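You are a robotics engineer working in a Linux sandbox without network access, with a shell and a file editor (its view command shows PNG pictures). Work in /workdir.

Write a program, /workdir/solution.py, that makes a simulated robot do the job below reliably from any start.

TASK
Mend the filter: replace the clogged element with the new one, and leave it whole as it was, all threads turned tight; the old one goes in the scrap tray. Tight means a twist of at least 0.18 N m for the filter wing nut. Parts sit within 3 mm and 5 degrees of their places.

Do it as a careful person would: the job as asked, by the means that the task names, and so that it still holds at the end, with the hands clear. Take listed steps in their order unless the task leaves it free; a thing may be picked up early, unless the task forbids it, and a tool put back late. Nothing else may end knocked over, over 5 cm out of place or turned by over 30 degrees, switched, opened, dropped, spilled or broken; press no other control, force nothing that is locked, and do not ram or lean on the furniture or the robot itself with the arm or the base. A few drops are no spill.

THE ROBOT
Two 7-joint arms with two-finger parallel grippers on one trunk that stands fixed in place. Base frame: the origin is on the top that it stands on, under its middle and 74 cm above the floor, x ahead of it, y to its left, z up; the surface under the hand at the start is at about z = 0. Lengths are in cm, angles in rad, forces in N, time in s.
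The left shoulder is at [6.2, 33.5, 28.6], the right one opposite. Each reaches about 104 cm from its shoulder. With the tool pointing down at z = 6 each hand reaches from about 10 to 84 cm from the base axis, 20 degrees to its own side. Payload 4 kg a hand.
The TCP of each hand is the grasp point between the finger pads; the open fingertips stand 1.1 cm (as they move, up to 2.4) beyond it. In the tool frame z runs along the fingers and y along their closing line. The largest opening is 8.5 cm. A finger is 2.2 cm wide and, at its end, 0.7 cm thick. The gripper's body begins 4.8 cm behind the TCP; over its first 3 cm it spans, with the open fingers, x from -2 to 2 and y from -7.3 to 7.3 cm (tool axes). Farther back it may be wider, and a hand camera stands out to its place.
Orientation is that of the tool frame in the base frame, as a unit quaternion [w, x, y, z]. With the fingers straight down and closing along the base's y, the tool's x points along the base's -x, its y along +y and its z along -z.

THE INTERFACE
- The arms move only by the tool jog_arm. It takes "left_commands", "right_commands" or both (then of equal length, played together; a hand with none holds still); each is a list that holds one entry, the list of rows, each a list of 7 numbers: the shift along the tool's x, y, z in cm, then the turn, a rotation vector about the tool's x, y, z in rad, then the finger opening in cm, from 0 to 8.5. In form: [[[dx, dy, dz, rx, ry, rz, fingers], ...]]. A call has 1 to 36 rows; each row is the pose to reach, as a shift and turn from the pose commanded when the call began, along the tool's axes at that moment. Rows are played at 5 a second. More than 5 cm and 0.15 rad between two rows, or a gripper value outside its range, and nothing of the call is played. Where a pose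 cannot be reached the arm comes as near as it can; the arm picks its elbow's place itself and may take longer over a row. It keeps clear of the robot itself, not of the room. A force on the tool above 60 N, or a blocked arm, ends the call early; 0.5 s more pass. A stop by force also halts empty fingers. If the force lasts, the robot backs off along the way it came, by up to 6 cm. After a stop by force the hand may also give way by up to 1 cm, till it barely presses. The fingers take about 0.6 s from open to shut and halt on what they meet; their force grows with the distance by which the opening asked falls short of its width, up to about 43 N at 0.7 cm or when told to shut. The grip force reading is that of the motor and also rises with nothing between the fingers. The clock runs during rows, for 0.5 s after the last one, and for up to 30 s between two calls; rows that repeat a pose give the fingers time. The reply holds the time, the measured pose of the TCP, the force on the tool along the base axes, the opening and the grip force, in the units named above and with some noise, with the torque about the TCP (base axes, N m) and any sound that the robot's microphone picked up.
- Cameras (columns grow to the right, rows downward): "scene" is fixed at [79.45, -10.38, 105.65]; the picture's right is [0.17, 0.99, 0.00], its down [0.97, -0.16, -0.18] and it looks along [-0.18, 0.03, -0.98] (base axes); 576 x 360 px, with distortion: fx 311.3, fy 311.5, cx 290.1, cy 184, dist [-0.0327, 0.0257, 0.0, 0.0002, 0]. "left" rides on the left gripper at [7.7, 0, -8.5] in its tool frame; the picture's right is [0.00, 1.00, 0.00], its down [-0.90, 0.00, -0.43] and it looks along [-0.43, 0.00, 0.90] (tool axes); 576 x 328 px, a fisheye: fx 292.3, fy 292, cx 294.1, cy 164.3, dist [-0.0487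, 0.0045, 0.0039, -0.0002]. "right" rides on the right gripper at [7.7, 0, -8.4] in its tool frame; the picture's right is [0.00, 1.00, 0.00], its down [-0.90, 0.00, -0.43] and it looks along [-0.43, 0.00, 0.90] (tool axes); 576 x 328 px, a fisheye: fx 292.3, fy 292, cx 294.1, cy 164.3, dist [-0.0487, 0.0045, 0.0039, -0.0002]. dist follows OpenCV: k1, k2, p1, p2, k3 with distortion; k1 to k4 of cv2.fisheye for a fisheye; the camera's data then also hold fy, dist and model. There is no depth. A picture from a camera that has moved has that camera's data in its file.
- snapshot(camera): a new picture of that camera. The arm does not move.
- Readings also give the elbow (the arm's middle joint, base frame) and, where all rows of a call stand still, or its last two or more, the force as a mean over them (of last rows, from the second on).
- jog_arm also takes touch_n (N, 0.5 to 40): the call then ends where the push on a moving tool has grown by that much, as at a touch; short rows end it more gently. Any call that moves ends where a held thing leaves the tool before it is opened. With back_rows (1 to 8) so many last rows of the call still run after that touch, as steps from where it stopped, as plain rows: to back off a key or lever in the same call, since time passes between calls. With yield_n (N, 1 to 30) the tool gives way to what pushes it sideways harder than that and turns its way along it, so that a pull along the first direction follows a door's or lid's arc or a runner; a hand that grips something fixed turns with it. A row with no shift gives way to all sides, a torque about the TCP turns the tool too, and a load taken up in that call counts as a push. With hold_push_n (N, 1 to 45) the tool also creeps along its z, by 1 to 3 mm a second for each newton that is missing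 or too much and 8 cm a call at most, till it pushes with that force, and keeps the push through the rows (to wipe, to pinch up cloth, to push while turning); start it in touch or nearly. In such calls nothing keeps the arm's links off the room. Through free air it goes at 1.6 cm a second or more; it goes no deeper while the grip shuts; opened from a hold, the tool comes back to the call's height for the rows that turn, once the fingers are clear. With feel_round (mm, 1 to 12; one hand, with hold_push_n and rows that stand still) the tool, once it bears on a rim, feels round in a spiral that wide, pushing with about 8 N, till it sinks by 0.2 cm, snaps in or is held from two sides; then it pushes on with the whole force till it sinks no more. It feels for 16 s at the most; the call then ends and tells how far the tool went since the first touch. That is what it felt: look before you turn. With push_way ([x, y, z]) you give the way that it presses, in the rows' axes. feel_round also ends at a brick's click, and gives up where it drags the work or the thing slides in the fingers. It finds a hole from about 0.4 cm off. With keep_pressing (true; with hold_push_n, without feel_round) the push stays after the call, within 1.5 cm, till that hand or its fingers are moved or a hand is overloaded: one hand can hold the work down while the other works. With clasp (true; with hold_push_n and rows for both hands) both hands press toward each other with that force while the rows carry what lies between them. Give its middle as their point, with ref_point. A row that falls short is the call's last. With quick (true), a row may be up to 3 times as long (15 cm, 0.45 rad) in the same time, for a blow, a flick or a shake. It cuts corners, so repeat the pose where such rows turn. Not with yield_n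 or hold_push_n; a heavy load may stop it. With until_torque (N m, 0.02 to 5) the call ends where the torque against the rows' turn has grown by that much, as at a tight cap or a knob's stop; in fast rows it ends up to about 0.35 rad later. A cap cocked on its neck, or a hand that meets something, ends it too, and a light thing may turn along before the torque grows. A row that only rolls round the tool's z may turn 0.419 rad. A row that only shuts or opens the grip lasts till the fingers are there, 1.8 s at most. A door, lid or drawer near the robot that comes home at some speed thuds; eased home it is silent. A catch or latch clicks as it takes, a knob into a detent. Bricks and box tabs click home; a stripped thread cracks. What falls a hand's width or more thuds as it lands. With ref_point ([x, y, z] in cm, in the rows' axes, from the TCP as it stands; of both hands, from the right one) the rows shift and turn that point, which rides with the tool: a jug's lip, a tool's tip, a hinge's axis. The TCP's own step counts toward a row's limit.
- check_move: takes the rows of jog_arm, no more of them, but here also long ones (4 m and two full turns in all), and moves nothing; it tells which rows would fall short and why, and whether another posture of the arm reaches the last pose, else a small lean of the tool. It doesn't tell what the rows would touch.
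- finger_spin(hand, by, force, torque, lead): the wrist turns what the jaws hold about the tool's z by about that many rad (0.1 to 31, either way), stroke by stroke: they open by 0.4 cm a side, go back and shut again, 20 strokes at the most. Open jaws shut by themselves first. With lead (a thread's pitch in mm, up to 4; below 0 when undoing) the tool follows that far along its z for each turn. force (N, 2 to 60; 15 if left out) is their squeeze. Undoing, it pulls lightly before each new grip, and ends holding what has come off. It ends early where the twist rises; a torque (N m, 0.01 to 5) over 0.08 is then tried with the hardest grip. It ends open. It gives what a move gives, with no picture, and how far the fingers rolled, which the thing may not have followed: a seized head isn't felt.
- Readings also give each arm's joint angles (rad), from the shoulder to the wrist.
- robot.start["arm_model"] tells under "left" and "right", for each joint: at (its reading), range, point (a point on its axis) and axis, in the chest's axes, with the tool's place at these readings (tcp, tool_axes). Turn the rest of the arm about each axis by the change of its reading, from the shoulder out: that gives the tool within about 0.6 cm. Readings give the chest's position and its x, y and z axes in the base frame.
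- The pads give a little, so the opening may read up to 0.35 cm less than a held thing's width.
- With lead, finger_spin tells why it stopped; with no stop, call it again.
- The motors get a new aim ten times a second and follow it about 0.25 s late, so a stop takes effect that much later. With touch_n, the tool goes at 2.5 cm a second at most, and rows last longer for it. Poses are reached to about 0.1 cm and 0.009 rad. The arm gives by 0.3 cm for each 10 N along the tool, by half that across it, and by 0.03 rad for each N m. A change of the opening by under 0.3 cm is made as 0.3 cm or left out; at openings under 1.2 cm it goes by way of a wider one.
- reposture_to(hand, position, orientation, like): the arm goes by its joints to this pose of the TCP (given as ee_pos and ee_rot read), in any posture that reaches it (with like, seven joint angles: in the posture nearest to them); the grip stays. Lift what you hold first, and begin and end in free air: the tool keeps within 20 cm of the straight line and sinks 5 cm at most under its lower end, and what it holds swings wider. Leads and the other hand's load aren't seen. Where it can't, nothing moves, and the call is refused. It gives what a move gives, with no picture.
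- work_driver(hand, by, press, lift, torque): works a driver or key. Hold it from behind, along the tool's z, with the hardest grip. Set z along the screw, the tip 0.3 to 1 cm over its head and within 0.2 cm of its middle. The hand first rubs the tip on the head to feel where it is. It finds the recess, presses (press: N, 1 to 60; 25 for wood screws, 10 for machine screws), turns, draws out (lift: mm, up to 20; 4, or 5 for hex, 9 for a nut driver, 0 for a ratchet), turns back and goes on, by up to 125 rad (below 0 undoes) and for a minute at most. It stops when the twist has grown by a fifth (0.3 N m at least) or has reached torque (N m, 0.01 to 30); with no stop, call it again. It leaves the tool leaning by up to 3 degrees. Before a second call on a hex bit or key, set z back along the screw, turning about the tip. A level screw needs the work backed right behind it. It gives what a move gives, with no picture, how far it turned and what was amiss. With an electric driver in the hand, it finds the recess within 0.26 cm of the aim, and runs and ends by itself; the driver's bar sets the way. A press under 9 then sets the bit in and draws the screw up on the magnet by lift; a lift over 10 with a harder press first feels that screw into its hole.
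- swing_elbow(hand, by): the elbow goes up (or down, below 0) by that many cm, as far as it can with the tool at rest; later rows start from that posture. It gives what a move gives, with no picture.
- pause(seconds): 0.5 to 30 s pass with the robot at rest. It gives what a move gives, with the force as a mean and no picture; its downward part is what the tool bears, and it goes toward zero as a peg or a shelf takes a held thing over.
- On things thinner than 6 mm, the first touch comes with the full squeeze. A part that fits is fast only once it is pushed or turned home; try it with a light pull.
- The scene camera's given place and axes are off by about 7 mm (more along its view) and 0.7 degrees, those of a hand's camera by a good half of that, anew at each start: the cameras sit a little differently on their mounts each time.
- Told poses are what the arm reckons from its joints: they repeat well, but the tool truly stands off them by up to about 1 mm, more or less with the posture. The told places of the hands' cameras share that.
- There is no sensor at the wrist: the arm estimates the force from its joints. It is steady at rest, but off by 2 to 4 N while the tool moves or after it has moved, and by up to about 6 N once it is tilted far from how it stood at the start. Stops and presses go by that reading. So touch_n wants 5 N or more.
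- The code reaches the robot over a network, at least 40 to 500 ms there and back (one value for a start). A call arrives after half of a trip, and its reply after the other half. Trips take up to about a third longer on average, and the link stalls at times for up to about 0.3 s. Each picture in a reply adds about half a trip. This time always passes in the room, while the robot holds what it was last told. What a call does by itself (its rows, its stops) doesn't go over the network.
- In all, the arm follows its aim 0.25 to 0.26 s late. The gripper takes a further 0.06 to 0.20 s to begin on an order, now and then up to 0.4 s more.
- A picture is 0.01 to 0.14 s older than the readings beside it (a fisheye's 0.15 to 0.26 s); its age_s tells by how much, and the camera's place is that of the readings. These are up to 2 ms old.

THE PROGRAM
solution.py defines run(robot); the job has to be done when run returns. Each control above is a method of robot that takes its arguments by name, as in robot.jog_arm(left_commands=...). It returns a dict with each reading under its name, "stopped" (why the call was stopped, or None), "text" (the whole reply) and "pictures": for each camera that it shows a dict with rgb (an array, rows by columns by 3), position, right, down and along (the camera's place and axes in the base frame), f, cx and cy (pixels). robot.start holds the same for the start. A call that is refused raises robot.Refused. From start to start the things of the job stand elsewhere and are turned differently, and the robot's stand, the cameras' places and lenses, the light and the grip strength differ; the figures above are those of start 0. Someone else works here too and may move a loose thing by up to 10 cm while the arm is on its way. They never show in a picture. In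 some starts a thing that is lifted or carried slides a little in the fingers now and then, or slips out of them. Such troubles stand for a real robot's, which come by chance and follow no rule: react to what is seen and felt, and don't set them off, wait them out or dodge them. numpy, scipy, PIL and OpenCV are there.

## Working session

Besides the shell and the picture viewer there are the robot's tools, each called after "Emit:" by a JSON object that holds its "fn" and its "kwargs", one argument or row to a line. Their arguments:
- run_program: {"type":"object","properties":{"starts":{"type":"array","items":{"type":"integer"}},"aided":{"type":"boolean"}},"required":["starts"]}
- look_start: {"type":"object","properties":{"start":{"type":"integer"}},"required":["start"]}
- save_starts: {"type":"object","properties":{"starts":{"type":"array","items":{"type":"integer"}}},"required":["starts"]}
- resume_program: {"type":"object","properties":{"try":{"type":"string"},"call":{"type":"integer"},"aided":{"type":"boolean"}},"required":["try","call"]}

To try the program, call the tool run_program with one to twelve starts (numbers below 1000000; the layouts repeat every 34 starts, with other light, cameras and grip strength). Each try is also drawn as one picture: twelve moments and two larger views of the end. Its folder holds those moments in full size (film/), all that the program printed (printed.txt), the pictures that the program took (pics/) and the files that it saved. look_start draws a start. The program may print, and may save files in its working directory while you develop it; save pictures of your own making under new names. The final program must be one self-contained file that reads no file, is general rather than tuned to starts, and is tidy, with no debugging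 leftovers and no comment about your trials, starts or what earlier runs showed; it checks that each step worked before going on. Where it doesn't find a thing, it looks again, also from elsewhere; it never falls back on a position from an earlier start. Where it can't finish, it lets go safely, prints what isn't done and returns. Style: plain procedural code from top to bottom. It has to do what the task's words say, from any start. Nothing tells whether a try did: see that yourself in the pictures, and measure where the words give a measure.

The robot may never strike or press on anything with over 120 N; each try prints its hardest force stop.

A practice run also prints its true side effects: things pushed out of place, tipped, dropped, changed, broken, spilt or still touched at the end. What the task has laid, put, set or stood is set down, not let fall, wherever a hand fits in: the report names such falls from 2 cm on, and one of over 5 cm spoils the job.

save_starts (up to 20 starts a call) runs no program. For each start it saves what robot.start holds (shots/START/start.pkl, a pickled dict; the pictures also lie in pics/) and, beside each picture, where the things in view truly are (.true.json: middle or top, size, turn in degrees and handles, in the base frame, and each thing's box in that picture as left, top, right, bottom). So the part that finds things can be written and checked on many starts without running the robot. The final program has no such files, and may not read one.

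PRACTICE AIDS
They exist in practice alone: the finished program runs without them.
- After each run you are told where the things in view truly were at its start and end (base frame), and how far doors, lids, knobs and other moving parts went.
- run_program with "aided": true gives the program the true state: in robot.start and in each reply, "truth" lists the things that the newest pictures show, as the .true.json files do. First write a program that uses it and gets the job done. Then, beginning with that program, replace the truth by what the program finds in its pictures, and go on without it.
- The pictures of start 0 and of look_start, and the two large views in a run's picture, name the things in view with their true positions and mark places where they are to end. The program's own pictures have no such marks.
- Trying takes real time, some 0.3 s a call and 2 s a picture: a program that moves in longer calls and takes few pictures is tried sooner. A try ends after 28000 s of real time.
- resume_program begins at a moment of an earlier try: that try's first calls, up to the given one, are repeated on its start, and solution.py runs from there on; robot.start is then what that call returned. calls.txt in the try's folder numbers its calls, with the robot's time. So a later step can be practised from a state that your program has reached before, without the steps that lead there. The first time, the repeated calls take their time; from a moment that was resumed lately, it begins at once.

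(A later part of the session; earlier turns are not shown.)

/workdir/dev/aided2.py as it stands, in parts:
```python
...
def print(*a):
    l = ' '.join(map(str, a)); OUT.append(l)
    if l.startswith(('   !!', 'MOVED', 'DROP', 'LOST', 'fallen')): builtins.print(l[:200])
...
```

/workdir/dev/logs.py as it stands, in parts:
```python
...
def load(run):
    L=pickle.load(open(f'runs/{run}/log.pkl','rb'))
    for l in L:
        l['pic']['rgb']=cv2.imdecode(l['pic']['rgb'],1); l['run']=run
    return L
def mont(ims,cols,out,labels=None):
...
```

```bash
cd /workdir; cat dev/tab.txt; cat dev/logs.py; cat dev/mont.py; cat shots/0/pics/*scene*.true.json | head -80; ls shots/0/pics
```

```text
0 L [36.37, 9.72, 37.62] R [31.43, -20.71, 39.42] cam [ 79.45 -10.38 105.65] chest [0.0, 0.01, 28.59]
     new element [68.3, -20.9, 4.6] [5.4, 5.1, 6.2] 29.0 [1.5, 7.7]
     filter canister [56.5, -7.0, 10.5] [7.5, 7.5, 10.0] 90.0 [5.5, 15.5]
     filter wing nut [56.5, -7.0, 16.6] [4.6, 1.8, 2.3] 90.0 [15.5, 17.8]
     oil filter leaflet [22.6, -1.7, 13.3] [42.0, 19.3, 26.5] 79.0 [0.0, 26.5]
     scrap tray [48.5, 16.5, 2.9] [15.0, 14.0, 2.8] 90.0 [1.5, 4.3]
     oil filter base [56.5, -7.0, 8.9] [14.4, 9.6, 14.7] 90.0 [1.5, 16.2]
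     oil filter parts board [53.5, -7.0, 1.1] [68.0, 30.0, 2.2] 90.0 [0.0, 2.2]
1 L [37.7, 48.16, 38.68] R [37.53, -2.62, 34.07] cam [ 60.2   39.37 104.28] chest [-0.01, 0.0, 28.58]
     new element [72.7, 26.4, 4.6] [5.4, 5.1, 6.2] 180.0 [1.5, 7.7]
     filter canister [47.0, 21.5, 10.5] [7.5, 7.5, 10.0] 180.0 [5.5, 15.5]
     filter wing nut [47.0, 21.5, 16.6] [4.6, 1.8, 2.3] 180.0 [15.5, 17.8]
     oil filter leaflet [45.1, -14.2, 13.3] [42.0, 19.3, 26.5] -176.0 [0.0, 26.5]
     scrap tray [23.5, 13.5, 2.9] [15.0, 14.0, 2.8] 180.0 [1.5, 4.3]
     oil filter base [47.0, 21.5, 8.9] [14.4, 9.6, 14.7] 180.0 [1.5, 16.2]
     oil filter parts board [47.0, 18.5, 1.1] [68.0, 30.0, 2.2] 180.0 [0.0, 2.2]
2 L [36.83, 7.69, 38.49] R [31.33, -20.78, 41.23] cam [ 80.58   2.38 100.63] chest [0.0, 0.01, 28.59]
     new element [58.7, -22.4, 4.6] [5.4, 5.1, 6.2] 100.0 [1.5, 7.7]
     filter canister [56.5, -7.0, 10.5] [7.5, 7.5, 10.0] 90.0 [5.5, 15.5]
     filter wing nut [56.5, -7.0, 16.6] [4.6, 1.8, 2.3] 90.0 [15.5, 17.8]
     oil filter leaflet [25.3, 5.2, 13.3] [42.0, 19.3, 26.5] 95.0 [0.0, 26.5]
     scrap tray [48.5, 16.5, 2.9] [15.0, 14.0, 2.8] 90.0 [1.5, 4.3]
     oil filter base [56.5, -7.0, 8.9] [14.4, 9.6, 14.7] 90.0 [1.5, 16.2]
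     oil filter parts board [53.5, -7.0, 1.1] [68.0, 30.0, 2.2] 90.0 [0.0, 2.2]
3 L [33.43, 17.22, 38.16] R [33.36, -17.37, 42.69] cam [ 72.28  18.9  103.35] chest [0.0, -0.0, 28.59]
     new element [66.7, -14.9, 4.6] [5.4, 5.1, 6.2] -123.0 [1.5, 7.7]
     filter canister [44.9, -0.4, 10.5] [7.5, 7.5, 10.0] 135.0 [5.5, 15.5]
     filter wing nut [44.9, -0.4, 16.6] [4.6, 1.8, 2.3] 135.0 [15.5, 17.8]
     oil filter leaflet [24.7, -23.6, 13.3] [42.0, 19.3, 26.5] 133.0 [0.0, 26.5]
     scrap tray [22.6, 10.6, 2.9] [15.0, 14.0, 2.8] 135.0 [1.5, 4.3]
     oil filter base [44.9, -0.4, 8.9] [14.4, 9.6, 14.7] 135.0 [1.5, 16.2]
     oil filter parts board [42.8, -2.5, 1.1] [68.0, 30.0, 2.2] 135.0 [0.0, 2.2]
4 L [38.82, 49.23, 35.01] R [37.55, -2.16, 35.8] cam [ 78.62  53.57 137.74] chest [0.0, -0.0, 28.58]
     new element [74.5, 23.8, 4.6] [5.4, 5.1, 6.2] 145.0 [1.5, 7.7]
     filter canister [57.0, 26.5, 10.5] [7.5, 7.5, 10.0] 180.0 [5.5, 15.5]
     filter wing nut [57.0, 26.5, 16.6] [4.6, 1.8, 2.3] 180.0 [15.5, 17.8]
     oil filter leaflet [62.0, -10.1, 13.3] [42.0, 19.3, 26.5] 164.0 [0.0, 26.5]
     scrap tray [33.5, 18.5, 2.9] [15.0, 14.0, 2.8] 180.0 [1.5, 4.3]
     oil filter base [57.0, 26.5, 8.9] [14.4, 9.6, 14.7] 180.0 [1.5, 16.2]
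5 L [34.55, 14.81, 38.5] R [35.38, -12.55, 39.16] cam [ 75.66  12.15 111.08] chest [-0.01, -0.0, 28.58]
     new element [67.3, -3.4, 4.6] [5.4, 5.1, 6.2] -133.0 [1.5, 7.7]
     filter canister [56.5, 3.0, 10.5] [7.5, 7.5, 10.0] 90.0 [5.5, 15.5]
     filter wing nut [56.5, 3.0, 16.6] [4.6, 1.8, 2.3] 90.0 [15.5, 17.8]
     oil filter leaflet [20.5, -3.7, 13.3] [42.0, 19.3, 26.5] 88.0 [0.0, 26.5]
     scrap tray [48.5, 26.5, 2.9] [15.0, 14.0, 2.8] 90.0 [1.5, 4.3]
     oil filter base [56.5, 3.0, 8.9] [14.4, 9.6, 14.7] 90.0 [1.5, 16.2]
     oil filter parts board [53.5, 3.0, 1.1] [68.0, 30.0, 2.2] 90.0 [0.0, 2.2]
6 L [41.8, 19.39, 36.06] R [36.26, -9.92, 38.95] cam [88.51 63.32 74.94] chest [0.0, -0.01, 28.59]
     new element [57.6, -17.6, 4.6] [5.4, 5.1, 6.2] -56.0 [1.5, 7.7]
     filter canister [56.5, 3.0, 10.5] [7.5, 7.5, 10.0] 90.0 [5.5, 15.5]
     filter wing nut [56.5, 3.0, 16.6] [4.6, 1.8, 2.3] 90.0 [15.5, 17.8]
     oil filter leaflet [25.6, 14.8, 13.3] [42.0, 19.3, 26.5] 87.0 [0.0, 26.5]
     scrap tray [48.5, 26.5, 2.9] [15.0, 14.0, 2.8] 90.0 [1.5, 4.3]
     oil filter base [56.5, 3.0, 8.9] [14.4, 9.6, 14.7] 90.0 [1.5, 16.2]
     oil filter parts board [53.5, 3.0, 1.1] [68.0, 30.0, 2.2] 90.0 [0.0, 2.2]
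7 L [34.07, 15.78, 43.67] R [35.76, -11.91, 37.8] cam [ 58.8   17.49 106.19] chest [-0.01, 0.0, 28.59]
     new element [60.8, -12.0, 4.6] [5.4, 5.1, 6.2] -44.0 [1.5, 7.7]
     filter canister [48.4, 3.2, 10.5] [7.5, 7.5, 10.0] 135.0 [5.5, 15.5]
     filter wing nut [48.4, 3.2, 16.6] [4.6, 1.8, 2.3] 135.0 [15.5, 17.8]
     oil filter leaflet [27.2, -26.2, 13.3] [42.0, 19.3, 26.5] 132.0 [0.0, 26.5]
     oil filter base [48.4, 3.2, 8.9] [14.4, 9.6, 14.7] 135.0 [1.5, 16.2]
     oil filter parts board [46.3, 1.1, 1.1] [68.0, 30.0, 2.2] 135.0 [0.0, 2.2]
     scrap tray [26.2, 14.1, 2.9] [15.0, 14.0, 2.8] 135.0 [1.5, 4.3]
8 L [48.14, 40.24, 37.32] R [37.34, -4.14, 39.26] cam [103.96  -4.85  87.07] chest [0.0, -0.01, 28.59]
     new element [57.3, 10.6, 4.6] [5.4, 5.1, 6.2] 49.0 [1.5, 7.7]
     filter canister [44.9, 6.7, 10.5] [7.5, 7.5, 10.0] 135.0 [5.5, 15.5]
     filter wing nut [44.9, 6.7, 16.6] [4.6, 1.8, 2.3] 135.0 [15.5, 17.8]
     oil filter leaflet [23.4, -20.2, 13.3] [42.0, 19.3, 26.5] 122.0 [0.0, 26.5]
     oil filter base [44.9, 6.7, 8.9] [14.4, 9.6, 14.7] 135.0 [1.5, 16.2]
     oil filter parts board [42.8, 4.6, 1.1] [68.0, 30.0, 2.2] 135.0 [0.0, 2.2]
9 L [36.74, 8.03, 37.59] R [47.09, -27.26, 32.96] cam [ 74.73  -0.29 100.86] chest [0.0, -0.03, 28.58]
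     new element [55.2, -21.3, 4.6] [5.4, 5.1, 6.2] 151.0 [1.5, 7.7]
     filter canister [56.5, -7.0, 10.5] [7.5, 7.5, 10.0] 90.0 [5.5, 15.5]
     filter wing nut [56.5, -7.0, 16.6] [4.6, 1.8, 2.3] 90.0 [15.5, 17.8]
     oil filter leaflet [21.8, 3.6, 13.3] [42.0, 19.3, 26.5] 83.0 [0.0, 26.5]
     oil filter base [56.5, -7.0, 8.9] [14.4, 9.6, 14.7] 90.0 [1.5, 16.2]
     scrap tray [48.5, 16.5, 2.9] [15.0, 14.0, 2.8] 90.0 [1.5, 4.3]
     oil filter parts board [53.5, -7.0, 1.1] [68.0, 30.0, 2.2] 90.0 [0.0, 2.2]
10 L [33.76, 16.62, 43.17] R [33.64, -16.86, 40.82] cam [73.4  22.02 99.45] chest [0.01, 0.0, 28.58]
     new element [62.4, -16.1, 4.6] [5.4, 5.1, 6.2] 109.0 [1.5, 7.7]
     filter canister [52.0, -0.4, 10.5] [7.5, 7.5, 10.0] 135.0 [5.5, 15.5]
     filter wing nut [52.0, -0.4, 16.6] [4.6, 1.8, 2.3] 135.0 [15.5, 17.8]
     oil filter leaflet [32.7, -31.4, 13.3] [42.0, 19.3, 26.5] 144.0 [0.0, 26.5]
     scrap tray [29.7, 10.6, 2.9] [15.0, 14.0, 2.8] 135.0 [1.5, 4.3]
     oil filter base [52.0, -0.4, 8.9] [14.4, 9.6, 14.7] 135.0 [1.5, 16.2]
11 L [34.54, 14.92, 41.41] R [36.76, -8.02, 41.49] cam [ 72.49  21.33 107.84] chest [-0.01, 0.0, 28.58]
     new element [67.9, -5.3, 4.6] [5.4, 5.1, 6.2] 24.0 [1.5, 7.7]
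     filter canister [56.5, 3.0, 10.5] [7.5, 7.5, 10.0] 90.0 [5.5, 15.5]
     filter wing nut [56.5, 3.0, 16.6] [4.6, 1.8, 2.3] 90.0 [15.5, 17.8]
     oil filter leaflet [22.8, -5.0, 13.3] [42.0, 19.3, 26.5] 97.0 [0.0, 26.5]
     scrap tray [48.5, 26.5, 2.9] [15.0, 14.0, 2.8] 90.0 [1.5, 4.3]
     oil filter base [56.5, 3.0, 8.9] [14.4, 9.6, 14.7] 90.0 [1.5, 16.2]
12 L [35.72, 11.8, 41.73] R [33.46, -17.16, 38.56] cam [ 75.5    5.3  110.04] chest [-0.0, 0.01, 28.59]
     new element [74.9, -10.5, 4.6] [5.4, 5.1, 6.2] -40.0 [1.5, 7.7]
     filter canister [52.0, -0.4, 10.5] [7.5, 7.5, 10.0] 135.0 [5.5, 15.5]
     filter wing nut [52.0, -0.4, 16.6] [4.6, 1.8, 2.3] 135.0 [15.5, 17.8]
     oil filter leaflet [33.7, -32.4, 13.3] [42.0, 19.3, 26.5] 122.0 [0.0, 26.5]
     scrap tray [29.7, 10.6, 2.9] [15.0, 14.0, 2.8] 135.0 [1.5, 4.3]
     oil filter base [52.0, -0.4, 8.9] [14.4, 9.6, 14.7] 135.0 [1.5, 16.2]
     oil filter parts board [49.9, -2.5, 1.1] [68.0, 30.0, 2.2] 135.0 [0.0, 2.2]
13 L [43.67, 14.42, 34.57] R [35.67, -12.0, 42.91] cam [ 73.1    5.82 106.34] chest [0.01, 0.0, 28.59]
     new element [64.5, -9.3, 4.6] [5.4, 5.1, 6.2] -32.0 [1.5, 7.7]
     filter canister [52.0, -0.4, 10.5] [7.5, 7.5, 10.0] 135.0 [5.5, 15.5]
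     filter wing nut [52.0, -0.4, 16.6] [4.6, 1.8, 2.3] 135.0 [15.5, 17.8]
     oil filter base [52.0, -0.4, 8.9] [14.4, 9.6, 14.7] 135.0 [1.5, 16.2]
     scrap tray [29.7, 10.6, 2.9] [15.0, 14.0, 2.8] 135.0 [1.5, 4.3]
     oil filter parts board [49.9, -2.5, 1.1] [68.0, 30.0, 2.2] 135.0 [0.0, 2.2]
     oil filter leaflet [35.8, -32.6, 13.3] [42.0, 19.3, 26.5] 138.0 [0.0, 26.5]
14 L [35.38, 12.77, 37.98] R [40.93, -20.98, 34.61] cam [ 79.75  -1.41 106.76] chest [-0.01, 0.01, 28.6]
     new element [68.1, -10.9, 4.6] [5.4, 5.1, 6.2] 113.0 [1.5, 7.7]
     filter canister [56.5, -7.0, 10.5] [7.5, 7.5, 10.0] 90.0 [5.5, 15.5]
     filter wing nut [56.5, -7.0, 16.6] [4.6, 1.8, 2.3] 90.0 [15.5, 17.8]
     oil filter leaflet [20.6, 2.4, 13.3] [42.0, 19.3, 26.5] 101.0 [0.0, 26.5]
     oil filter base [56.5, -7.0, 8.9] [14.4, 9.6, 14.7] 90.0 [1.5, 16.2]
     scrap tray [48.5, 16.5, 2.9] [15.0, 14.0, 2.8] 90.0 [1.5, 4.3]
     oil filter parts board [53.5, -7.0, 1.1] [68.0, 30.0, 2.2] 90.0 [0.0, 2.2]
15 L [35.81, 11.68, 37.2] R [33.73, -16.66, 40.86] cam [ 74.59   2.88 105.64] chest [0.01, -0.0, 28.57]
     new element [62.2, -19.5, 4.6] [5.4, 5.1, 6.2] -139.0 [1.5, 7.7]
     filter canister [51.5, -2.0, 10.5] [7.5, 7.5, 10.0] 90.0 [5.5, 15.5]
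     filter wing nut [51.5, -2.0, 16.6] [4.6, 1.8, 2.3] 90.0 [15.5, 17.8]
     oil filter leaflet [20.6, 4.4, 13.3] [42.0, 19.3, 26.5] 93.0 [0.0, 26.5]
     scrap tray [43.5, 21.5, 2.9] [15.0, 14.0, 2.8] 90.0 [1.5, 4.3]
     oil filter base [51.5, -2.0, 8.9] [14.4, 9.6, 14.7] 90.0 [1.5, 16.2]
     oil filter parts board [48.5, -2.0, 1.1] [68.0, 30.0, 2.2] 90.0 [0.0, 2.2]
16 L [31.81, 20.05, 43.16] R [43.47, -15.02, 34.88] cam [ 78.61  29.93 104.01] chest [-0.01, -0.0, 28.6]
     new element [67.1, -9.1, 4.6] [5.4, 5.1, 6.2] -172.0 [1.5, 7.7]
     filter canister [56.5, 3.0, 10.5] [7.5, 7.5, 10.0] 90.0 [5.5, 15.5]
     filter wing nut [56.5, 3.0, 16.6] [4.6, 1.8, 2.3] 90.0 [15.5, 17.8]
     oil filter leaflet [19.9, -3.4, 13.3] [42.0, 19.3, 26.5] 100.0 [0.0, 26.5]
     oil filter base [56.5, 3.0, 8.9] [14.4, 9.6, 14.7] 90.0 [1.5, 16.2]
     oil filter parts board [53.5, 3.0, 1.1] [68.0, 30.0, 2.2] 90.0 [0.0, 2.2]
     scrap tray [48.5, 26.5, 2.9] [15.0, 14.0, 2.8] 90.0 [1.5, 4.3]
17 L [32.54, 18.87, 41.44] R [36.02, -10.8, 35.75] cam [81.77  1.83 98.87] chest [-0.01, 0.01, 28.6]
     new element [67.7, 0.4, 4.6] [5.4, 5.1, 6.2] 113.0 [1.5, 7.7]
     filter canister [52.0, -0.4, 10.5] [7.5, 7.5, 10.0] 135.0 [5.5, 15.5]
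     filter wing nut [52.0, -0.4, 16.6] [4.6, 1.8, 2.3] 135.0 [15.5, 17.8]
     oil filter leaflet [27.0, -23.1, 13.3] [42.0, 19.3, 26.5] 148.0 [0.0, 26.5]
     oil filter base [52.0, -0.4, 8.9] [14.4, 9.6, 14.7] 135.0 [1.5, 16.2]
     oil filter parts board [49.9, -2.5, 1.1] [68.0, 30.0, 2.2] 135.0 [0.0, 2.2]
     scrap tray [29.7, 10.6, 2.9] [15.0, 14.0, 2.8] 135.0 [1.5, 4.3]
18 L [36.69, 8.31, 39.82] R [31.85, -20.15, 40.76] cam [ 83.99  20.61 102.44] chest [0.0, -0.0, 28.59]
     new element [68.4, -13.7, 4.6] [5.4, 5.1, 6.2] -31.0 [1.5, 7.7]
     filter canister [56.5, -7.0, 10.5] [7.5, 7.5, 10.0] 90.0 [5.5, 15.5]
     filter wing nut [56.5, -7.0, 16.6] [4.6, 1.8, 2.3] 90.0 [15.5, 17.8]
     oil filter leaflet [21.4, -2.7, 13.3] [42.0, 19.3, 26.5] 99.0 [0.0, 26.5]
     scrap tray [48.5, 16.5, 2.9] [15.0, 14.0, 2.8] 90.0 [1.5, 4.3]
     oil filter base [56.5, -7.0, 8.9] [14.4, 9.6, 14.7] 90.0 [1.5, 16.2]
19 L [46.0, 42.61, 34.09] R [36.81, -7.77, 39.76] cam [ 91.95  16.17 108.29] chest [0.02, 0.02, 28.57]
     new element [67.3, 0.1, 4.6] [5.4, 5.1, 6.2] 108.0 [1.5, 7.7]
     filter canister [56.5, 13.0, 10.5] [7.5, 7.5, 10.0] 90.0 [5.5, 15.5]
     filter wing nut [56.5, 13.0, 16.6] [4.6, 1.8, 2.3] 90.0 [15.5, 17.8]
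     scrap tray [48.5, 36.5, 2.9] [15.0, 14.0, 2.8] 90.0 [1.5, 4.3]
     oil filter leaflet [20.1, 4.3, 13.3] [42.0, 19.3, 26.5] 77.0 [0.0, 26.5]
     oil filter base [56.5, 13.0, 8.9] [14.4, 9.6, 14.7] 90.0 [1.5, 16.2]
20 L [36.13, 10.48, 34.84] R [34.77, -14.54, 41.28] cam [75.31 -2.52 99.03] chest [-0.0, 0.03, 28.56]
     new element [57.1, 1.6, 4.6] [5.4, 5.1, 6.2] -96.0 [1.5, 7.7]
     filter canister [48.4, -3.9, 10.5] [7.5, 7.5, 10.0] 135.0 [5.5, 15.5]
     filter wing nut [48.4, -3.9, 16.6] [4.6, 1.8, 2.3] 135.0 [15.5, 17.8]
     scrap tray [26.2, 7.1, 2.9] [15.0, 14.0, 2.8] 135.0 [1.5, 4.3]
     oil filter leaflet [20.0, -20.7, 13.3] [42.0, 19.3, 26.5] 137.0 [0.0, 26.5]
     oil filter base [48.4, -3.9, 8.9] [14.4, 9.6, 14.7] 135.0 [1.5, 16.2]
     oil filter parts board [46.3, -6.0, 1.1] [68.0, 30.0, 2.2] 135.0 [0.0, 2.2]
21 L [42.02, 18.63, 35.21] R [35.35, -12.92, 39.25] cam [ 73.51   4.36 104.97] chest [-0.02, -0.0, 28.59]
     new element [57.3, -14.6, 4.6] [5.4, 5.1, 6.2] -167.0 [1.5, 7.7]
     filter canister [52.0, -0.4, 10.5] [7.5, 7.5, 10.0] 135.0 [5.5, 15.5]
     filter wing nut [52.0, -0.4, 16.6] [4.6, 1.8, 2.3] 135.0 [15.5, 17.8]
     oil filter leaflet [29.9, -28.9, 13.3] [42.0, 19.3, 26.5] 123.0 [0.0, 26.5]
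     scrap tray [29.7, 10.6, 2.9] [15.0, 14.0, 2.8] 135.0 [1.5, 4.3]
     oil filter base [52.0, -0.4, 8.9] [14.4, 9.6, 14.7] 135.0 [1.5, 16.2]
     oil filter parts board [49.9, -2.5, 1.1] [68.0, 30.0, 2.2] 135.0 [0.0, 2.2]
22 L [35.69, 11.92, 42.96] R [38.0, -25.87, 39.19] cam [ 85.81 -19.84 100.31] chest [-0.01, 0.0, 28.58]
     new element [58.1, -32.8, 4.6] [5.4, 5.1, 6.2] 126.0 [1.5, 7.7]
     filter canister [56.5, -7.0, 10.5] [7.5, 7.5, 10.0] 90.0 [5.5, 15.5]
     filter wing nut [56.5, -7.0, 16.6] [4.6, 1.8, 2.3] 90.0 [15.5, 17.8]
     oil filter leaflet [19.8, -0.6, 13.3] [42.0, 19.3, 26.5] 94.0 [0.0, 26.5]
     scrap tray [48.5, 16.5, 2.9] [15.0, 14.0, 2.8] 90.0 [1.5, 4.3]
     oil filter base [56.5, -7.0, 8.9] [14.4, 9.6, 14.7] 90.0 [1.5, 16.2]
23 L [35.59, 12.13, 39.92] R [43.13, -15.9, 34.18] cam [ 72.84   9.34 103.71] chest [-0.01, 0.0, 28.56]
     new element [72.1, -13.2, 4.6] [5.4, 5.1, 6.2] -37.0 [1.5, 7.7]
     filter canister [52.0, -0.4, 10.5] [7.5, 7.5, 10.0] 135.0 [5.5, 15.5]
     filter wing nut [52.0, -0.4, 16.6] [4.6, 1.8, 2.3] 135.0 [15.5, 17.8]
     oil filter leaflet [21.4, -19.5, 13.3] [42.0, 19.3, 26.5] 131.0 [0.0, 26.5]
     oil filter base [52.0, -0.4, 8.9] [14.4, 9.6, 14.7] 135.0 [1.5, 16.2]
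     oil filter parts board [49.9, -2.5, 1.1] [68.0, 30.0, 2.2] 135.0 [0.0, 2.2]
     scrap tray [29.7, 10.6, 2.9] [15.0, 14.0, 2.8] 135.0 [1.5, 4.3]
24 L [34.98, 13.8, 37.94] R [40.63, -21.6, 36.46] cam [47.37 69.93 69.41] chest [-0.0, 0.01, 28.6]
     new element [65.6, -12.3, 4.6] [5.4, 5.1, 6.2] -106.0 [1.5, 7.7]
     filter canister [52.0, -0.4, 10.5] [7.5, 7.5, 10.0] 135.0 [5.5, 15.5]
     filter wing nut [52.0, -0.4, 16.6] [4.6, 1.8, 2.3] 135.0 [15.5, 17.8]
     oil filter leaflet [24.4, -25.1, 13.3] [42.0, 19.3, 26.5] 128.0 [0.0, 26.5]
     scrap tray [29.7, 10.6, 2.9] [15.0, 14.0, 2.8] 135.0 [1.5, 4.3]
     oil filter base [52.0, -0.4, 8.9] [14.4, 9.6, 14.7] 135.0 [1.5, 16.2]
     oil filter parts board [49.9, -2.5, 1.1] [68.0, 30.0, 2.2] 135.0 [0.0, 2.2]
25 L [35.17, 13.39, 42.71] R [34.47, -15.09, 40.14] cam [87.79  2.44 99.86] chest [-0.01, 0.01, 28.59]
     new element [56.2, -20.7, 4.6] [5.4, 5.1, 6.2] 67.0 [1.5, 7.7]
     filter canister [56.5, 3.0, 10.5] [7.5, 7.5, 10.0] 90.0 [5.5, 15.5]
     filter wing nut [56.5, 3.0, 16.6] [4.6, 1.8, 2.3] 90.0 [15.5, 17.8]
     oil filter leaflet [21.4, -1.5, 13.3] [42.0, 19.3, 26.5] 90.0 [0.0, 26.5]
     scrap tray [48.5, 26.5, 2.9] [15.0, 14.0, 2.8] 90.0 [1.5, 4.3]
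26 L [34.69, 14.49, 41.87] R [41.6, -19.67, 36.18] cam [ 80.94 -62.61  68.82] chest [0.01, -0.0, 28.58]
     new element [58.9, -17.2, 4.6] [5.4, 5.1, 6.2] 37.0 [1.5, 7.7]
     filter canister [51.5, -2.0, 10.5] [7.5, 7.5, 10.0] 90.0 [5.5, 15.5]
     filter wing nut [51.5, -2.0, 16.6] [4.6, 1.8, 2.3] 90.0 [15.5, 17.8]
     oil filter base [51.5, -2.0, 8.9] [14.4, 9.6, 14.7] 90.0 [1.5, 16.2]
     oil filter leaflet [16.9, -4.2, 13.3] [42.0, 19.3, 26.5] 92.0 [0.0, 26.5]
     oil filter parts board [48.5, -2.0, 1.1] [68.0, 30.0, 2.2] 90.0 [0.0, 2.2]
     scrap tray [43.5, 21.5, 2.9] [15.0, 14.0, 2.8] 90.0 [1.5, 4.3]
27 L [40.44, 47.98, 38.4] R [45.95, -0.8, 37.92] cam [79.42 56.23 85.48] chest [-0.01, 0.0, 28.56]
     new element [66.1, 22.8, 4.6] [5.4, 5.1, 6.2] 161.0 [1.5, 7.7]
     filter canister [52.0, 21.5, 10.5] [7.5, 7.5, 10.0] 180.0 [5.5, 15.5]
     filter wing nut [52.0, 21.5, 16.6] [4.6, 1.8, 2.3] 180.0 [15.5, 17.8]
     oil filter leaflet [53.2, -15.7, 13.3] [42.0, 19.3, 26.5] -161.0 [0.0, 26.5]
     oil filter base [52.0, 21.5, 8.9] [14.4, 9.6, 14.7] 180.0 [1.5, 16.2]
     oil filter parts board [52.0, 18.5, 1.1] [68.0, 30.0, 2.2] 180.0 [0.0, 2.2]
     scrap tray [28.5, 13.5, 2.9] [15.0, 14.0, 2.8] 180.0 [1.5, 4.3]
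28 L [43.29, 15.47, 35.88] R [47.74, -25.99, 32.67] cam [ 85.24 -71.27 119.49] chest [0.01, -0.02, 28.58]
     new element [67.6, -11.6, 4.6] [5.4, 5.1, 6.2] 120.0 [1.5, 7.7]
     filter canister [56.5, -7.0, 10.5] [7.5, 7.5, 10.0] 90.0 [5.5, 15.5]
     filter wing nut [56.5, -7.0, 16.6] [4.6, 1.8, 2.3] 90.0 [15.5, 17.8]
     scrap tray [48.5, 16.5, 2.9] [15.0, 14.0, 2.8] 90.0 [1.5, 4.3]
     oil filter base [56.5, -7.0, 8.9] [14.4, 9.6, 14.7] 90.0 [1.5, 16.2]
     oil filter parts board [53.5, -7.0, 1.1] [68.0, 30.0, 2.2] 90.0 [0.0, 2.2]
     oil filter leaflet [19.5, -5.1, 13.3] [42.0, 19.3, 26.5] 83.0 [0.0, 26.5]
29 L [35.3, 13.12, 38.57] R [33.11, -17.82, 42.35] cam [74.83 20.26 97.85] chest [-0.01, -0.03, 28.6]
     new element [65.3, -17.3, 4.6] [5.4, 5.1, 6.2] -156.0 [1.5, 7.7]
     filter canister [52.0, -0.4, 10.5] [7.5, 7.5, 10.0] 135.0 [5.5, 15.5]
     filter wing nut [52.0, -0.4, 16.6] [4.6, 1.8, 2.3] 135.0 [15.5, 17.8]
     oil filter leaflet [21.7, -20.6, 13.3] [42.0, 19.3, 26.5] 127.0 [0.0, 26.5]
     scrap tray [29.7, 10.6, 2.9] [15.0, 14.0, 2.8] 135.0 [1.5, 4.3]
     oil filter base [52.0, -0.4, 8.9] [14.4, 9.6, 14.7] 135.0 [1.5, 16.2]
     oil filter parts board [49.9, -2.5, 1.1] [68.0, 30.0, 2.2] 135.0 [0.0, 2.2]
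30 L [35.96, 11.23, 41.09] R [34.61, -14.73, 39.68] cam [23.31 52.37 81.39] chest [-0.0, -0.0, 28.58]
     new element [59.5, -13.7, 4.6] [5.4, 5.1, 6.2] 129.0 [1.5, 7.7]
     filter canister [52.0, -0.4, 10.5] [7.5, 7.5, 10.0] 135.0 [5.5, 15.5]
     filter wing nut [52.0, -0.4, 16.6] [4.6, 1.8, 2.3] 135.0 [15.5, 17.8]
     oil filter leaflet [20.9, -18.5, 13.3] [42.0, 19.3, 26.5] 133.0 [0.0, 26.5]
     scrap tray [29.7, 10.6, 2.9] [15.0, 14.0, 2.8] 135.0 [1.5, 4.3]
     oil filter base [52.0, -0.4, 8.9] [14.4, 9.6, 14.7] 135.0 [1.5, 16.2]
     oil filter parts board [49.9, -2.5, 1.1] [68.0, 30.0, 2.2] 135.0 [0.0, 2.2]
31 L [35.47, 12.56, 41.82] R [32.0, -19.78, 39.52] cam [ 81.07 -18.1  104.67] chest [-0.01, -0.0, 28.59]
     new element [67.0, -25.1, 4.6] [5.4, 5.1, 6.2] 65.0 [1.5, 7.7]
     filter canister [56.5, -7.0, 10.5] [7.5, 7.5, 10.0] 90.0 [5.5, 15.5]
     filter wing nut [56.5, -7.0, 16.6] [4.6, 1.8, 2.3] 90.0 [15.5, 17.8]
     oil filter leaflet [21.7, 4.8, 13.3] [42.0, 19.3, 26.5] 80.0 [0.0, 26.5]
     scrap tray [48.5, 16.5, 2.9] [15.0, 14.0, 2.8] 90.0 [1.5, 4.3]
32 L [38.14, 38.78, 40.76] R [37.41, 3.98, 30.6] cam [ 60.13  57.09 105.18] chest [-0.0, -0.02, 28.59]
     new element [67.0, 33.1, 4.6] [5.4, 5.1, 6.2] 71.0 [1.5, 7.7]
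     filter canister [52.0, 21.5, 10.5] [7.5, 7.5, 10.0] 180.0 [5.5, 15.5]
     filter wing nut [52.0, 21.5, 16.6] [4.6, 1.8, 2.3] 180.0 [15.5, 17.8]
     scrap tray [28.5, 13.5, 2.9] [15.0, 14.0, 2.8] 180.0 [1.5, 4.3]
     oil filter leaflet [53.9, -15.8, 13.3] [42.0, 19.3, 26.5] 167.0 [0.0, 26.5]
     oil filter base [52.0, 21.5, 8.9] [14.4, 9.6, 14.7] 180.0 [1.5, 16.2]
     oil filter parts board [52.0, 18.5, 1.1] [68.0, 30.0, 2.2] 180.0 [0.0, 2.2]
33 L [42.61, 17.28, 36.02] R [43.08, -16.18, 36.5] cam [69.62  8.54 98.66] chest [-0.0, 0.03, 28.58]
     new element [53.6, -14.0, 4.6] [5.4, 5.1, 6.2] 142.0 [1.5, 7.7]
     filter canister [44.9, -0.4, 10.5] [7.5, 7.5, 10.0] 135.0 [5.5, 15.5]
     filter wing nut [44.9, -0.4, 16.6] [4.6, 1.8, 2.3] 135.0 [15.5, 17.8]
     oil filter leaflet [21.5, -21.1, 13.3] [42.0, 19.3, 26.5] 132.0 [0.0, 26.5]
     oil filter base [44.9, -0.4, 8.9] [14.4, 9.6, 14.7] 135.0 [1.5, 16.2]
     oil filter parts board [42.8, -2.5, 1.1] [68.0, 30.0, 2.2] 135.0 [0.0, 2.2]
     scrap tray [22.6, 10.6, 2.9] [15.0, 14.0, 2.8] 135.0 [1.5, 4.3]
import pickle,cv2,numpy as np
def load(run):
    L=pickle.load(open(f'runs/{run}/log.pkl','rb'))
    for l in L:
        l['pic']['rgb']=cv2.imdecode(l['pic']['rgb'],1); l['run']=run
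    return L
def mont(ims,cols,out,labels=None):
    h=max(i.shape[0] for i in ims);w=max(i.shape[1] for i in ims)
    W=np.zeros((h*((len(ims)+cols-1)//cols),w*cols,3),np.uint8)
    for k,i in enumerate(ims):
        i=np.ascontiguousarray(i if i.ndim==3 else np.dstack([i]*3)).astype(np.uint8)
        if labels: cv2.putText(i,str(labels[k]),(2,11),0,0.38,(0,255,255),1)
        W[h*(k//cols):h*(k//cols)+i.shape[0],w*(k%cols):w*(k%cols)+i.shape[1]]=i
    cv2.imwrite(out,W[...,::-1])
import sys,glob
from PIL import Image, ImageDraw
# mont.py out cols scale [crop=l,t,r,b] files...
out,cols,sc=sys.argv[1],int(sys.argv[2]),float(sys.argv[3]); fs=sys.argv[4:]
crop=None
if fs[0].startswith('crop='): crop=tuple(map(int,fs[0][5:].split(','))); fs=fs[1:]
ims=[Image.open(f).convert('RGB') for f in fs]
if crop: ims=[i.crop(crop) for i in ims]
ims=[i.resize((int(i.width*sc),int(i.height*sc)),Image.BICUBIC) for i in ims]
w=max(i.width for i in ims);h=max(i.height for i in ims)
W=Image.new('RGB',(w*cols,h*((len(ims)+cols-1)//cols)))
for k,i in enumerate(ims):
    ImageDraw.Draw(i).text((3,3),'/'.join(fs[k].split('/')[-3::2]),fill=(0,255,255))
    W.paste(i,(w*(k%cols),h*(k//cols)))
W.save(out)
{"time_s": 0.0, "things": [{"name": "new element", "centre": [68.3, -20.9, 4.6], "size": [5.4, 5.1, 6.2], "yaw": 29.0, "tilt": 0, "foot_top_z": [1.5, 7.7], "box": [244, 203, 263, 222]}, {"name": "filter canister", "centre": [56.5, -7.0, 10.5], "size": [7.5, 7.5, 10.0], "yaw": 90.0, "tilt": 0, "foot_top_z": [5.5, 15.5], "box": [278, 152, 303, 181]}, {"name": "filter wing nut", "centre": [56.5, -7.0, 16.6], "size": [4.6, 1.8, 2.3], "yaw": 90.0, "tilt": 0, "foot_top_z": [15.5, 17.8], "box": [282, 157, 298, 165]}, {"name": "scrap tray", "top": [48.5, 16.5, 1.9], "size": [13.8, 12.8], "yaw": 90.0}, {"name":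 "oil filter leaflet", "centre": [22.6, -1.7, 13.3], "size": [42.0, 19.3, 26.5], "yaw": 79.0, "tilt": 0, "foot_top_z": [0.0, 26.5], "box": [217, 18, 357, 107]}, {"name": "scrap tray", "centre": [48.5, 16.5, 2.9], "size": [15.0, 14.0, 2.8], "yaw": 90.0, "tilt": 0, "foot_top_z": [1.5, 4.3], "box": [328, 113, 380, 162]}, {"name": "oil filter base", "centre": [56.5, -7.0, 8.9], "size": [14.4, 9.6, 14.7], "yaw": 90.0, "tilt": 0, "foot_top_z": [1.5, 16.2], "box": [268, 155, 312, 189]}, {"name": "oil filter parts board", "centre": [53.5, -7.0, 1.1], "size": [68.0, 30.0, 2.2], "yaw": 90.0, "tilt": 0, "foot_top_z": [0.0, 2.2], "box": [185, 108, 395, 225]}]}000_left.json
000_left.png
000_left.true.json
000_right.json
000_right.png
000_right.true.json
000_scene.json
000_scene.png
000_scene.true.json
```

```bash
cd /workdir; cat > /tmp/v.py <<'E'
import sys; sys.path.insert(0,'dev')
from logs import *
L=load('016_start2')
for i,l in enumerate(L): print(i,l['tag'],l['cam'],l['tcp'],l['gap'],l['t'])
print({k:v for k,v in L[0]['pic'].items() if k!='rgb'})
print({k:v for k,v in L[1]['pic'].items() if k!='rgb'})
sel=[l for l in L if l['tag'].startswith(('over','near','stack','scene'))][:12]
mont([l['pic']['rgb'] for l in sel],3,'dev/a.png',[l['tag'] for l in sel])
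E
python /tmp/v.py
```

```text
0 over filter left [56.54, -7.02, 32.02] 5.64 11.6
1 scene scene [56.54, -7.02, 32.02] 5.64 11.6
2 calib left [56.55, -6.99, 27.03] 5.64 14.0
3 calib left [56.53, -7.0, 27.03] 5.64 17.6
4 calib left [56.47, -6.94, 20.47] 5.64 19.6
5 calib left [56.47, -7.03, 20.48] 5.64 23.2
6 calib left [56.53, -6.98, 20.54] 5.64 26.8
7 calib left [56.5, -7.0, 27.05] 5.64 28.8
8 stroke left [56.48, -7.03, 18.07] 5.61 39.0
9 stroke left [56.51, -7.01, 18.15] 5.61 50.9
10 gripped nut left [56.49, -7.04, 18.75] 1.67 174.6
11 lifted nut left [56.44, -7.03, 20.98] 1.67 176.4
12 carried nut left [63.49, 7.96, 20.97] 1.67 179.5
13 down nut left [63.52, 8.03, 4.08] 1.67 191.1
14 left nut left [63.53, 8.07, 9.11] 5.61 194.9
15 stack canister left [56.53, -7.06, 21.92] 6.01 200.2
16 around stack canister left [56.55, -7.01, 16.54] 6.01 202.8
17 gripped canister left [56.57, -7.01, 16.58] 2.94 205.0
18 lifted canister left [56.54, -7.0, 28.36] 2.94 208.0
19 carried canister left [45.49, -16.97, 28.4] 2.94 211.0
20 down canister left [45.49, -17.05, 12.6] 2.94 222.1
21 left canister left [45.46, -17.01, 17.57] 6.04 225.8
22 stack spring left [56.56, -7.02, 21.96] 5.05 229.8
23 around stack spring left [56.53, -6.99, 14.21] 5.05 232.8
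24 gripped spring left [56.53, -6.99, 14.22] 2.45 234.7
25 lifted spring left [56.54, -7.06, 19.81] 2.45 236.9
26 carried spring left [63.55, 21.97, 19.9] 2.45 241.3
27 down spring left [63.54, 22.03, 4.04] 2.45 252.4
28 left spring left [63.49, 21.99, 9.09] 5.05 256.1
29 stack old left [56.44, -7.06, 21.89] 7.84 262.3
30 around stack old left [56.45, -6.98, 11.75] 7.84 265.8
31 gripped old left [56.47, -6.98, 11.79] 5.39 267.8
32 lifted old left [56.41, -6.96, 23.55] 5.39 270.8
33 carried old left [48.43, 16.49, 23.62] 5.39 274.7
34 down old left [48.44, 16.52, 8.23] 5.39 285.5
35 left old left [48.51, 16.46, 13.22] 7.81 289.0
36 stack bare left [56.54, -6.93, 22.0] 7.81 294.4
37 over new right [58.73, -22.4, 25.95] 7.81 306.9
38 near new right [58.65, -22.35, 12.73] 7.81 310.6
39 around new right [58.69, -22.41, 7.76] 7.84 312.9
40 gripped new right [58.71, -22.41, 7.81] 5.39 315.4
41 lifted new right [58.68, -22.37, 23.62] 5.39 319.0
42 carried new right [45.5, 1.0, 23.65] 5.39 323.2
43 down new right [45.52, 1.02, 7.81] 5.39 334.2
44 left new right [45.49, 0.99, 12.79] 7.81 337.8
45 over new left [45.43, 1.05, 26.0] 7.81 352.9
46 near new left [45.49, 1.04, 12.68] 7.81 356.6
47 around new left [45.5, 1.02, 7.79] 7.81 359.0
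48 gripped new left [45.5, 1.01, 7.83] 5.36 361.4
49 lifted new left [45.44, 0.99, 23.65] 5.36 365.0
50 carried new left [56.49, -7.0, 23.56] 5.36 367.8
51 down new left [56.5, -7.0, 11.83] 5.36 377.2
52 left new left [56.47, -7.05, 16.82] 7.87 380.9
53 over spring left [63.63, 22.08, 26.05] 4.96 386.3
54 near spring left [63.41, 21.95, 8.27] 4.96 390.2
55 around spring left [63.41, 21.93, 4.05] 4.96 392.6
56 gripped spring left [63.43, 21.93, 4.07] 2.45 394.6
57 lifted spring left [63.48, 22.0, 19.89] 2.45 398.2
58 carried spring left [56.56, -7.02, 19.82] 2.45 402.5
59 down spring left [56.52, -7.02, 14.26] 2.45 409.7
60 left spring left [56.53, -6.99, 19.27] 5.05 413.5
61 over canister left [45.52, -17.09, 25.98] 6.04 417.4
62 near canister left [45.48, -16.99, 16.57] 6.04 420.8
63 around canister left [45.49, -17.01, 12.57] 6.04 423.0
64 gripped canister left [45.5, -17.02, 12.6] 2.94 424.9
65 lifted canister left [45.47, -16.99, 28.4] 2.94 428.5
66 carried canister left [56.49, -6.97, 28.44] 2.94 431.5
67 down canister left [56.51, -6.99, 16.61] 2.94 441.2
68 left canister left [56.54, -7.03, 21.62] 6.04 445.0
69 over nut left [63.52, 8.07, 25.98] 5.64 448.9
70 near nut left [63.52, 7.98, 8.8] 5.64 453.5
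71 around nut left [63.47, 8.04, 3.97] 5.64 455.8
72 gripped nut left [63.47, 8.03, 4.0] 1.67 458.0
73 lifted nut left [63.51, 8.03, 20.52] 1.67 461.6
74 carried nut left [56.49, -7.1, 20.56] 1.67 466.0
75 down nut left [56.48, -7.01, 18.7] 1.67 471.4
76 stroke left [56.52, -6.96, 18.63] 5.61 482.9
77 stroke left [56.53, -6.96, 18.03] 5.61 585.9
78 end left [56.5, -7.01, 22.97] 5.61 622.2
{'position': array([59.87, -9.66, 42.66]), 'right': array([-0.6279, -0.7783, -0.0025]), 'down': array([-0.775 ,  0.625 ,  0.0929]), 'along': array([-0.0707,  0.0603, -0.9956]), 'f': 292.3, 'cx': 294.1, 'cy': 164.3, 'fy': 292.0, 'dist': array([-0.0487,  0.0045,  0.0039, -0.0002]), 'model': 'fisheye', 'age_s': 0.219}
{'position': array([ 80.58,   2.38, 100.63]), 'right': array([-0.232 ,  0.9727,  0.    ]), 'down': array([ 0.906 ,  0.2161, -0.3638]), 'along': array([-0.3539, -0.0844, -0.9315]), 'f': 373.9, 'cx': 290.1, 'cy': 184.0, 'fy': 374.1, 'dist': array([-0.0327,  0.0257,  0.    ,  0.0002,  0.    ]), 'model': 'radial', 'age_s': 0.114}
```

View /workdir/dev/a.png

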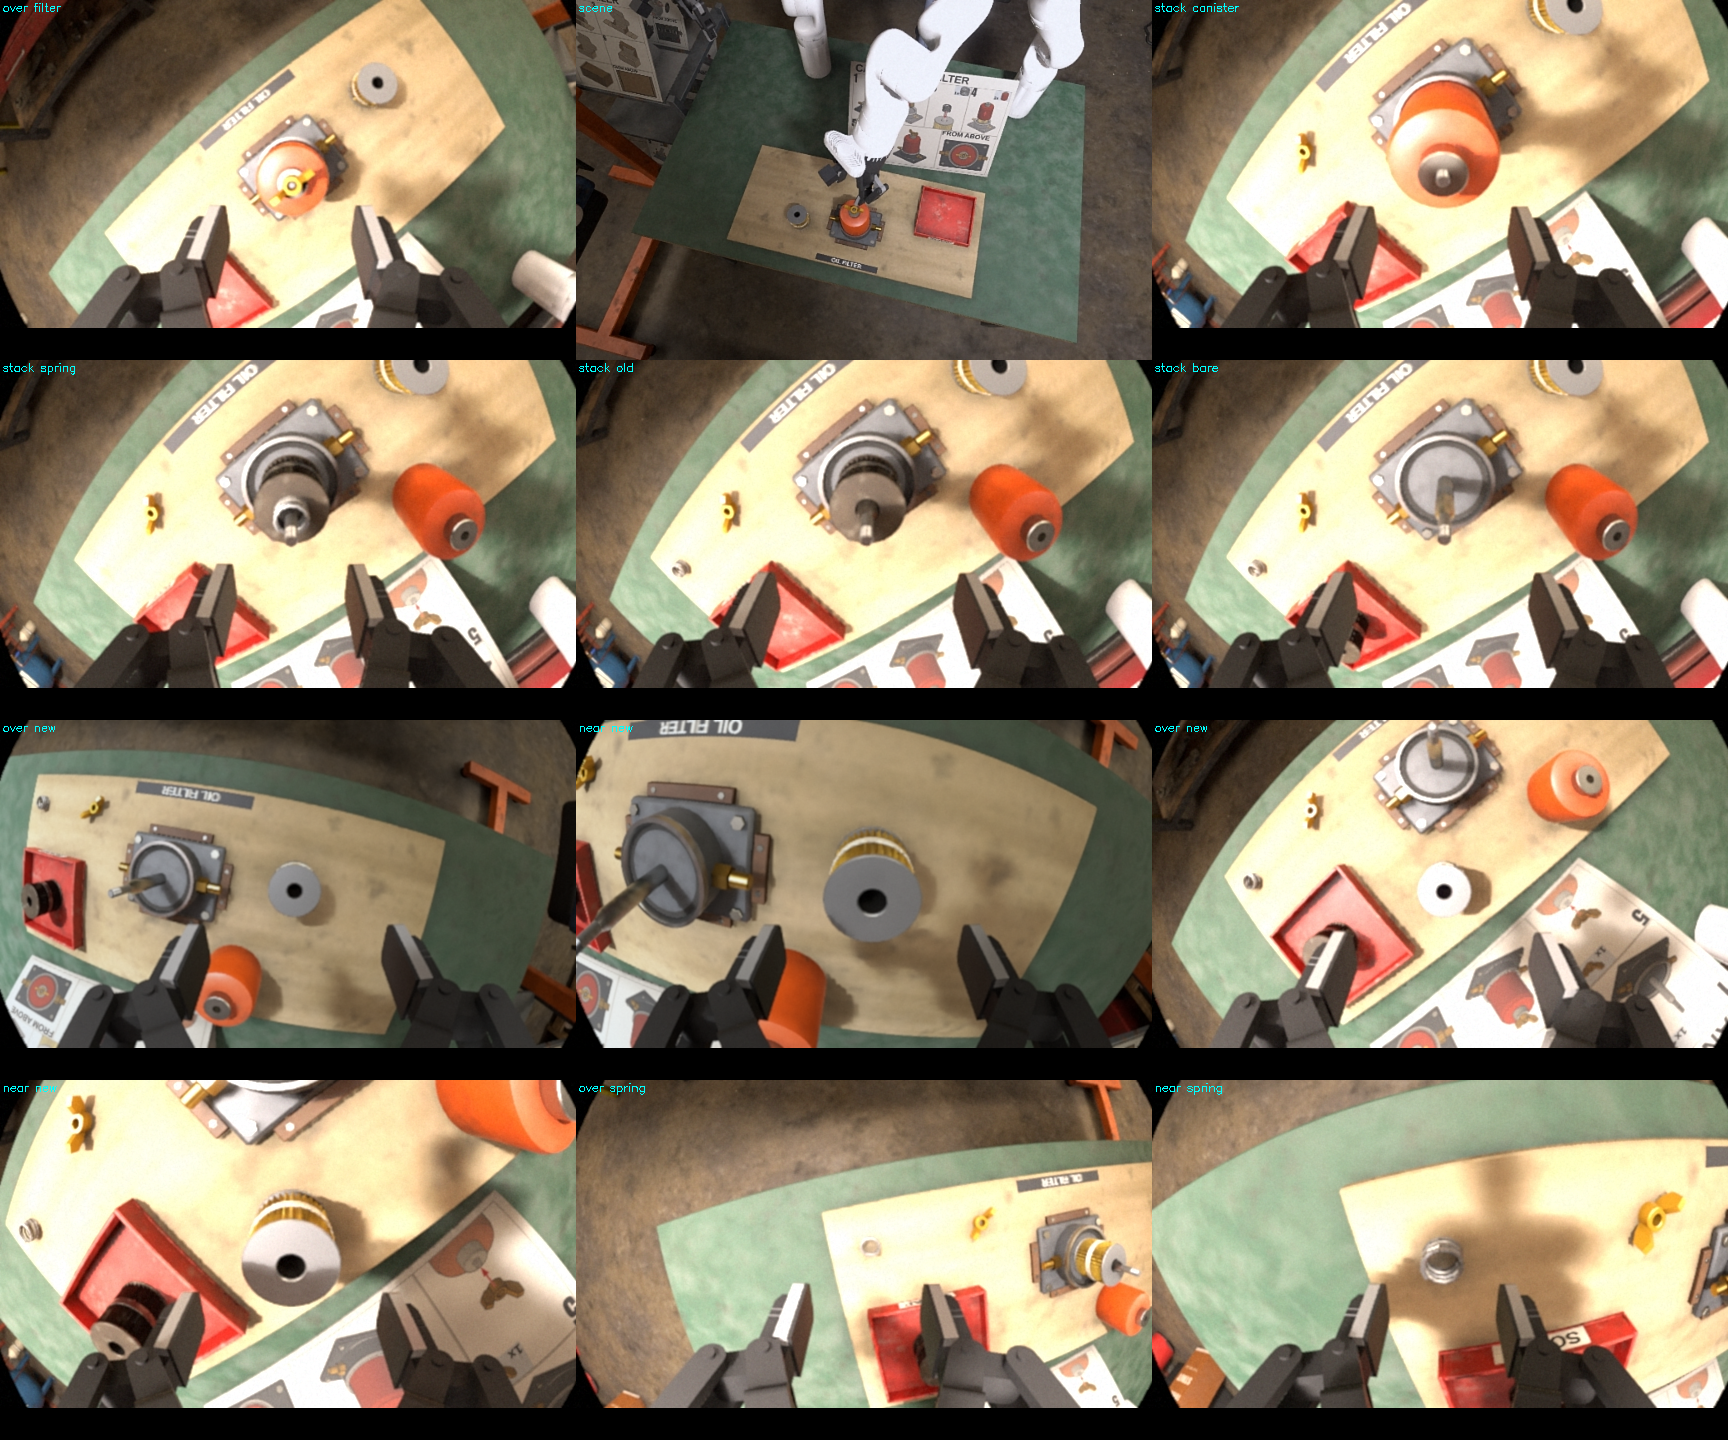

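```bash
cd /workdir; cat > dev/all.py <<'E'
import sys,glob,os,pickle; sys.path.insert(0,'/workdir/dev')
from logs import *
def runs(pref=('015_','016_')):
    out=[]
    for d in sorted(glob.glob('/workdir/runs/*')):
        n=os.path.basename(d)
        if n.startswith(tuple(pref)) and os.path.exists(d+'/log.pkl'): out+=load(n)
    return out
def true(l,name):
    for t in l['truth'] or []:
        if t['name']==name and 'centre' in t: return t
E
cat > /tmp/v.py <<'E'
import sys; sys.path.insert(0,'dev')
from all import *
L=runs()
sel=[l for l in L if l['tag']=='stack bare']+[l for l in L if l['tag']=='over spring']
print(len(sel))
mont([l['pic']['rgb'] for l in sel][:18],3,'dev/a.png',[l['run']+l['tag'] for l in sel])
E
python /tmp/v.py
```

```text
26
```

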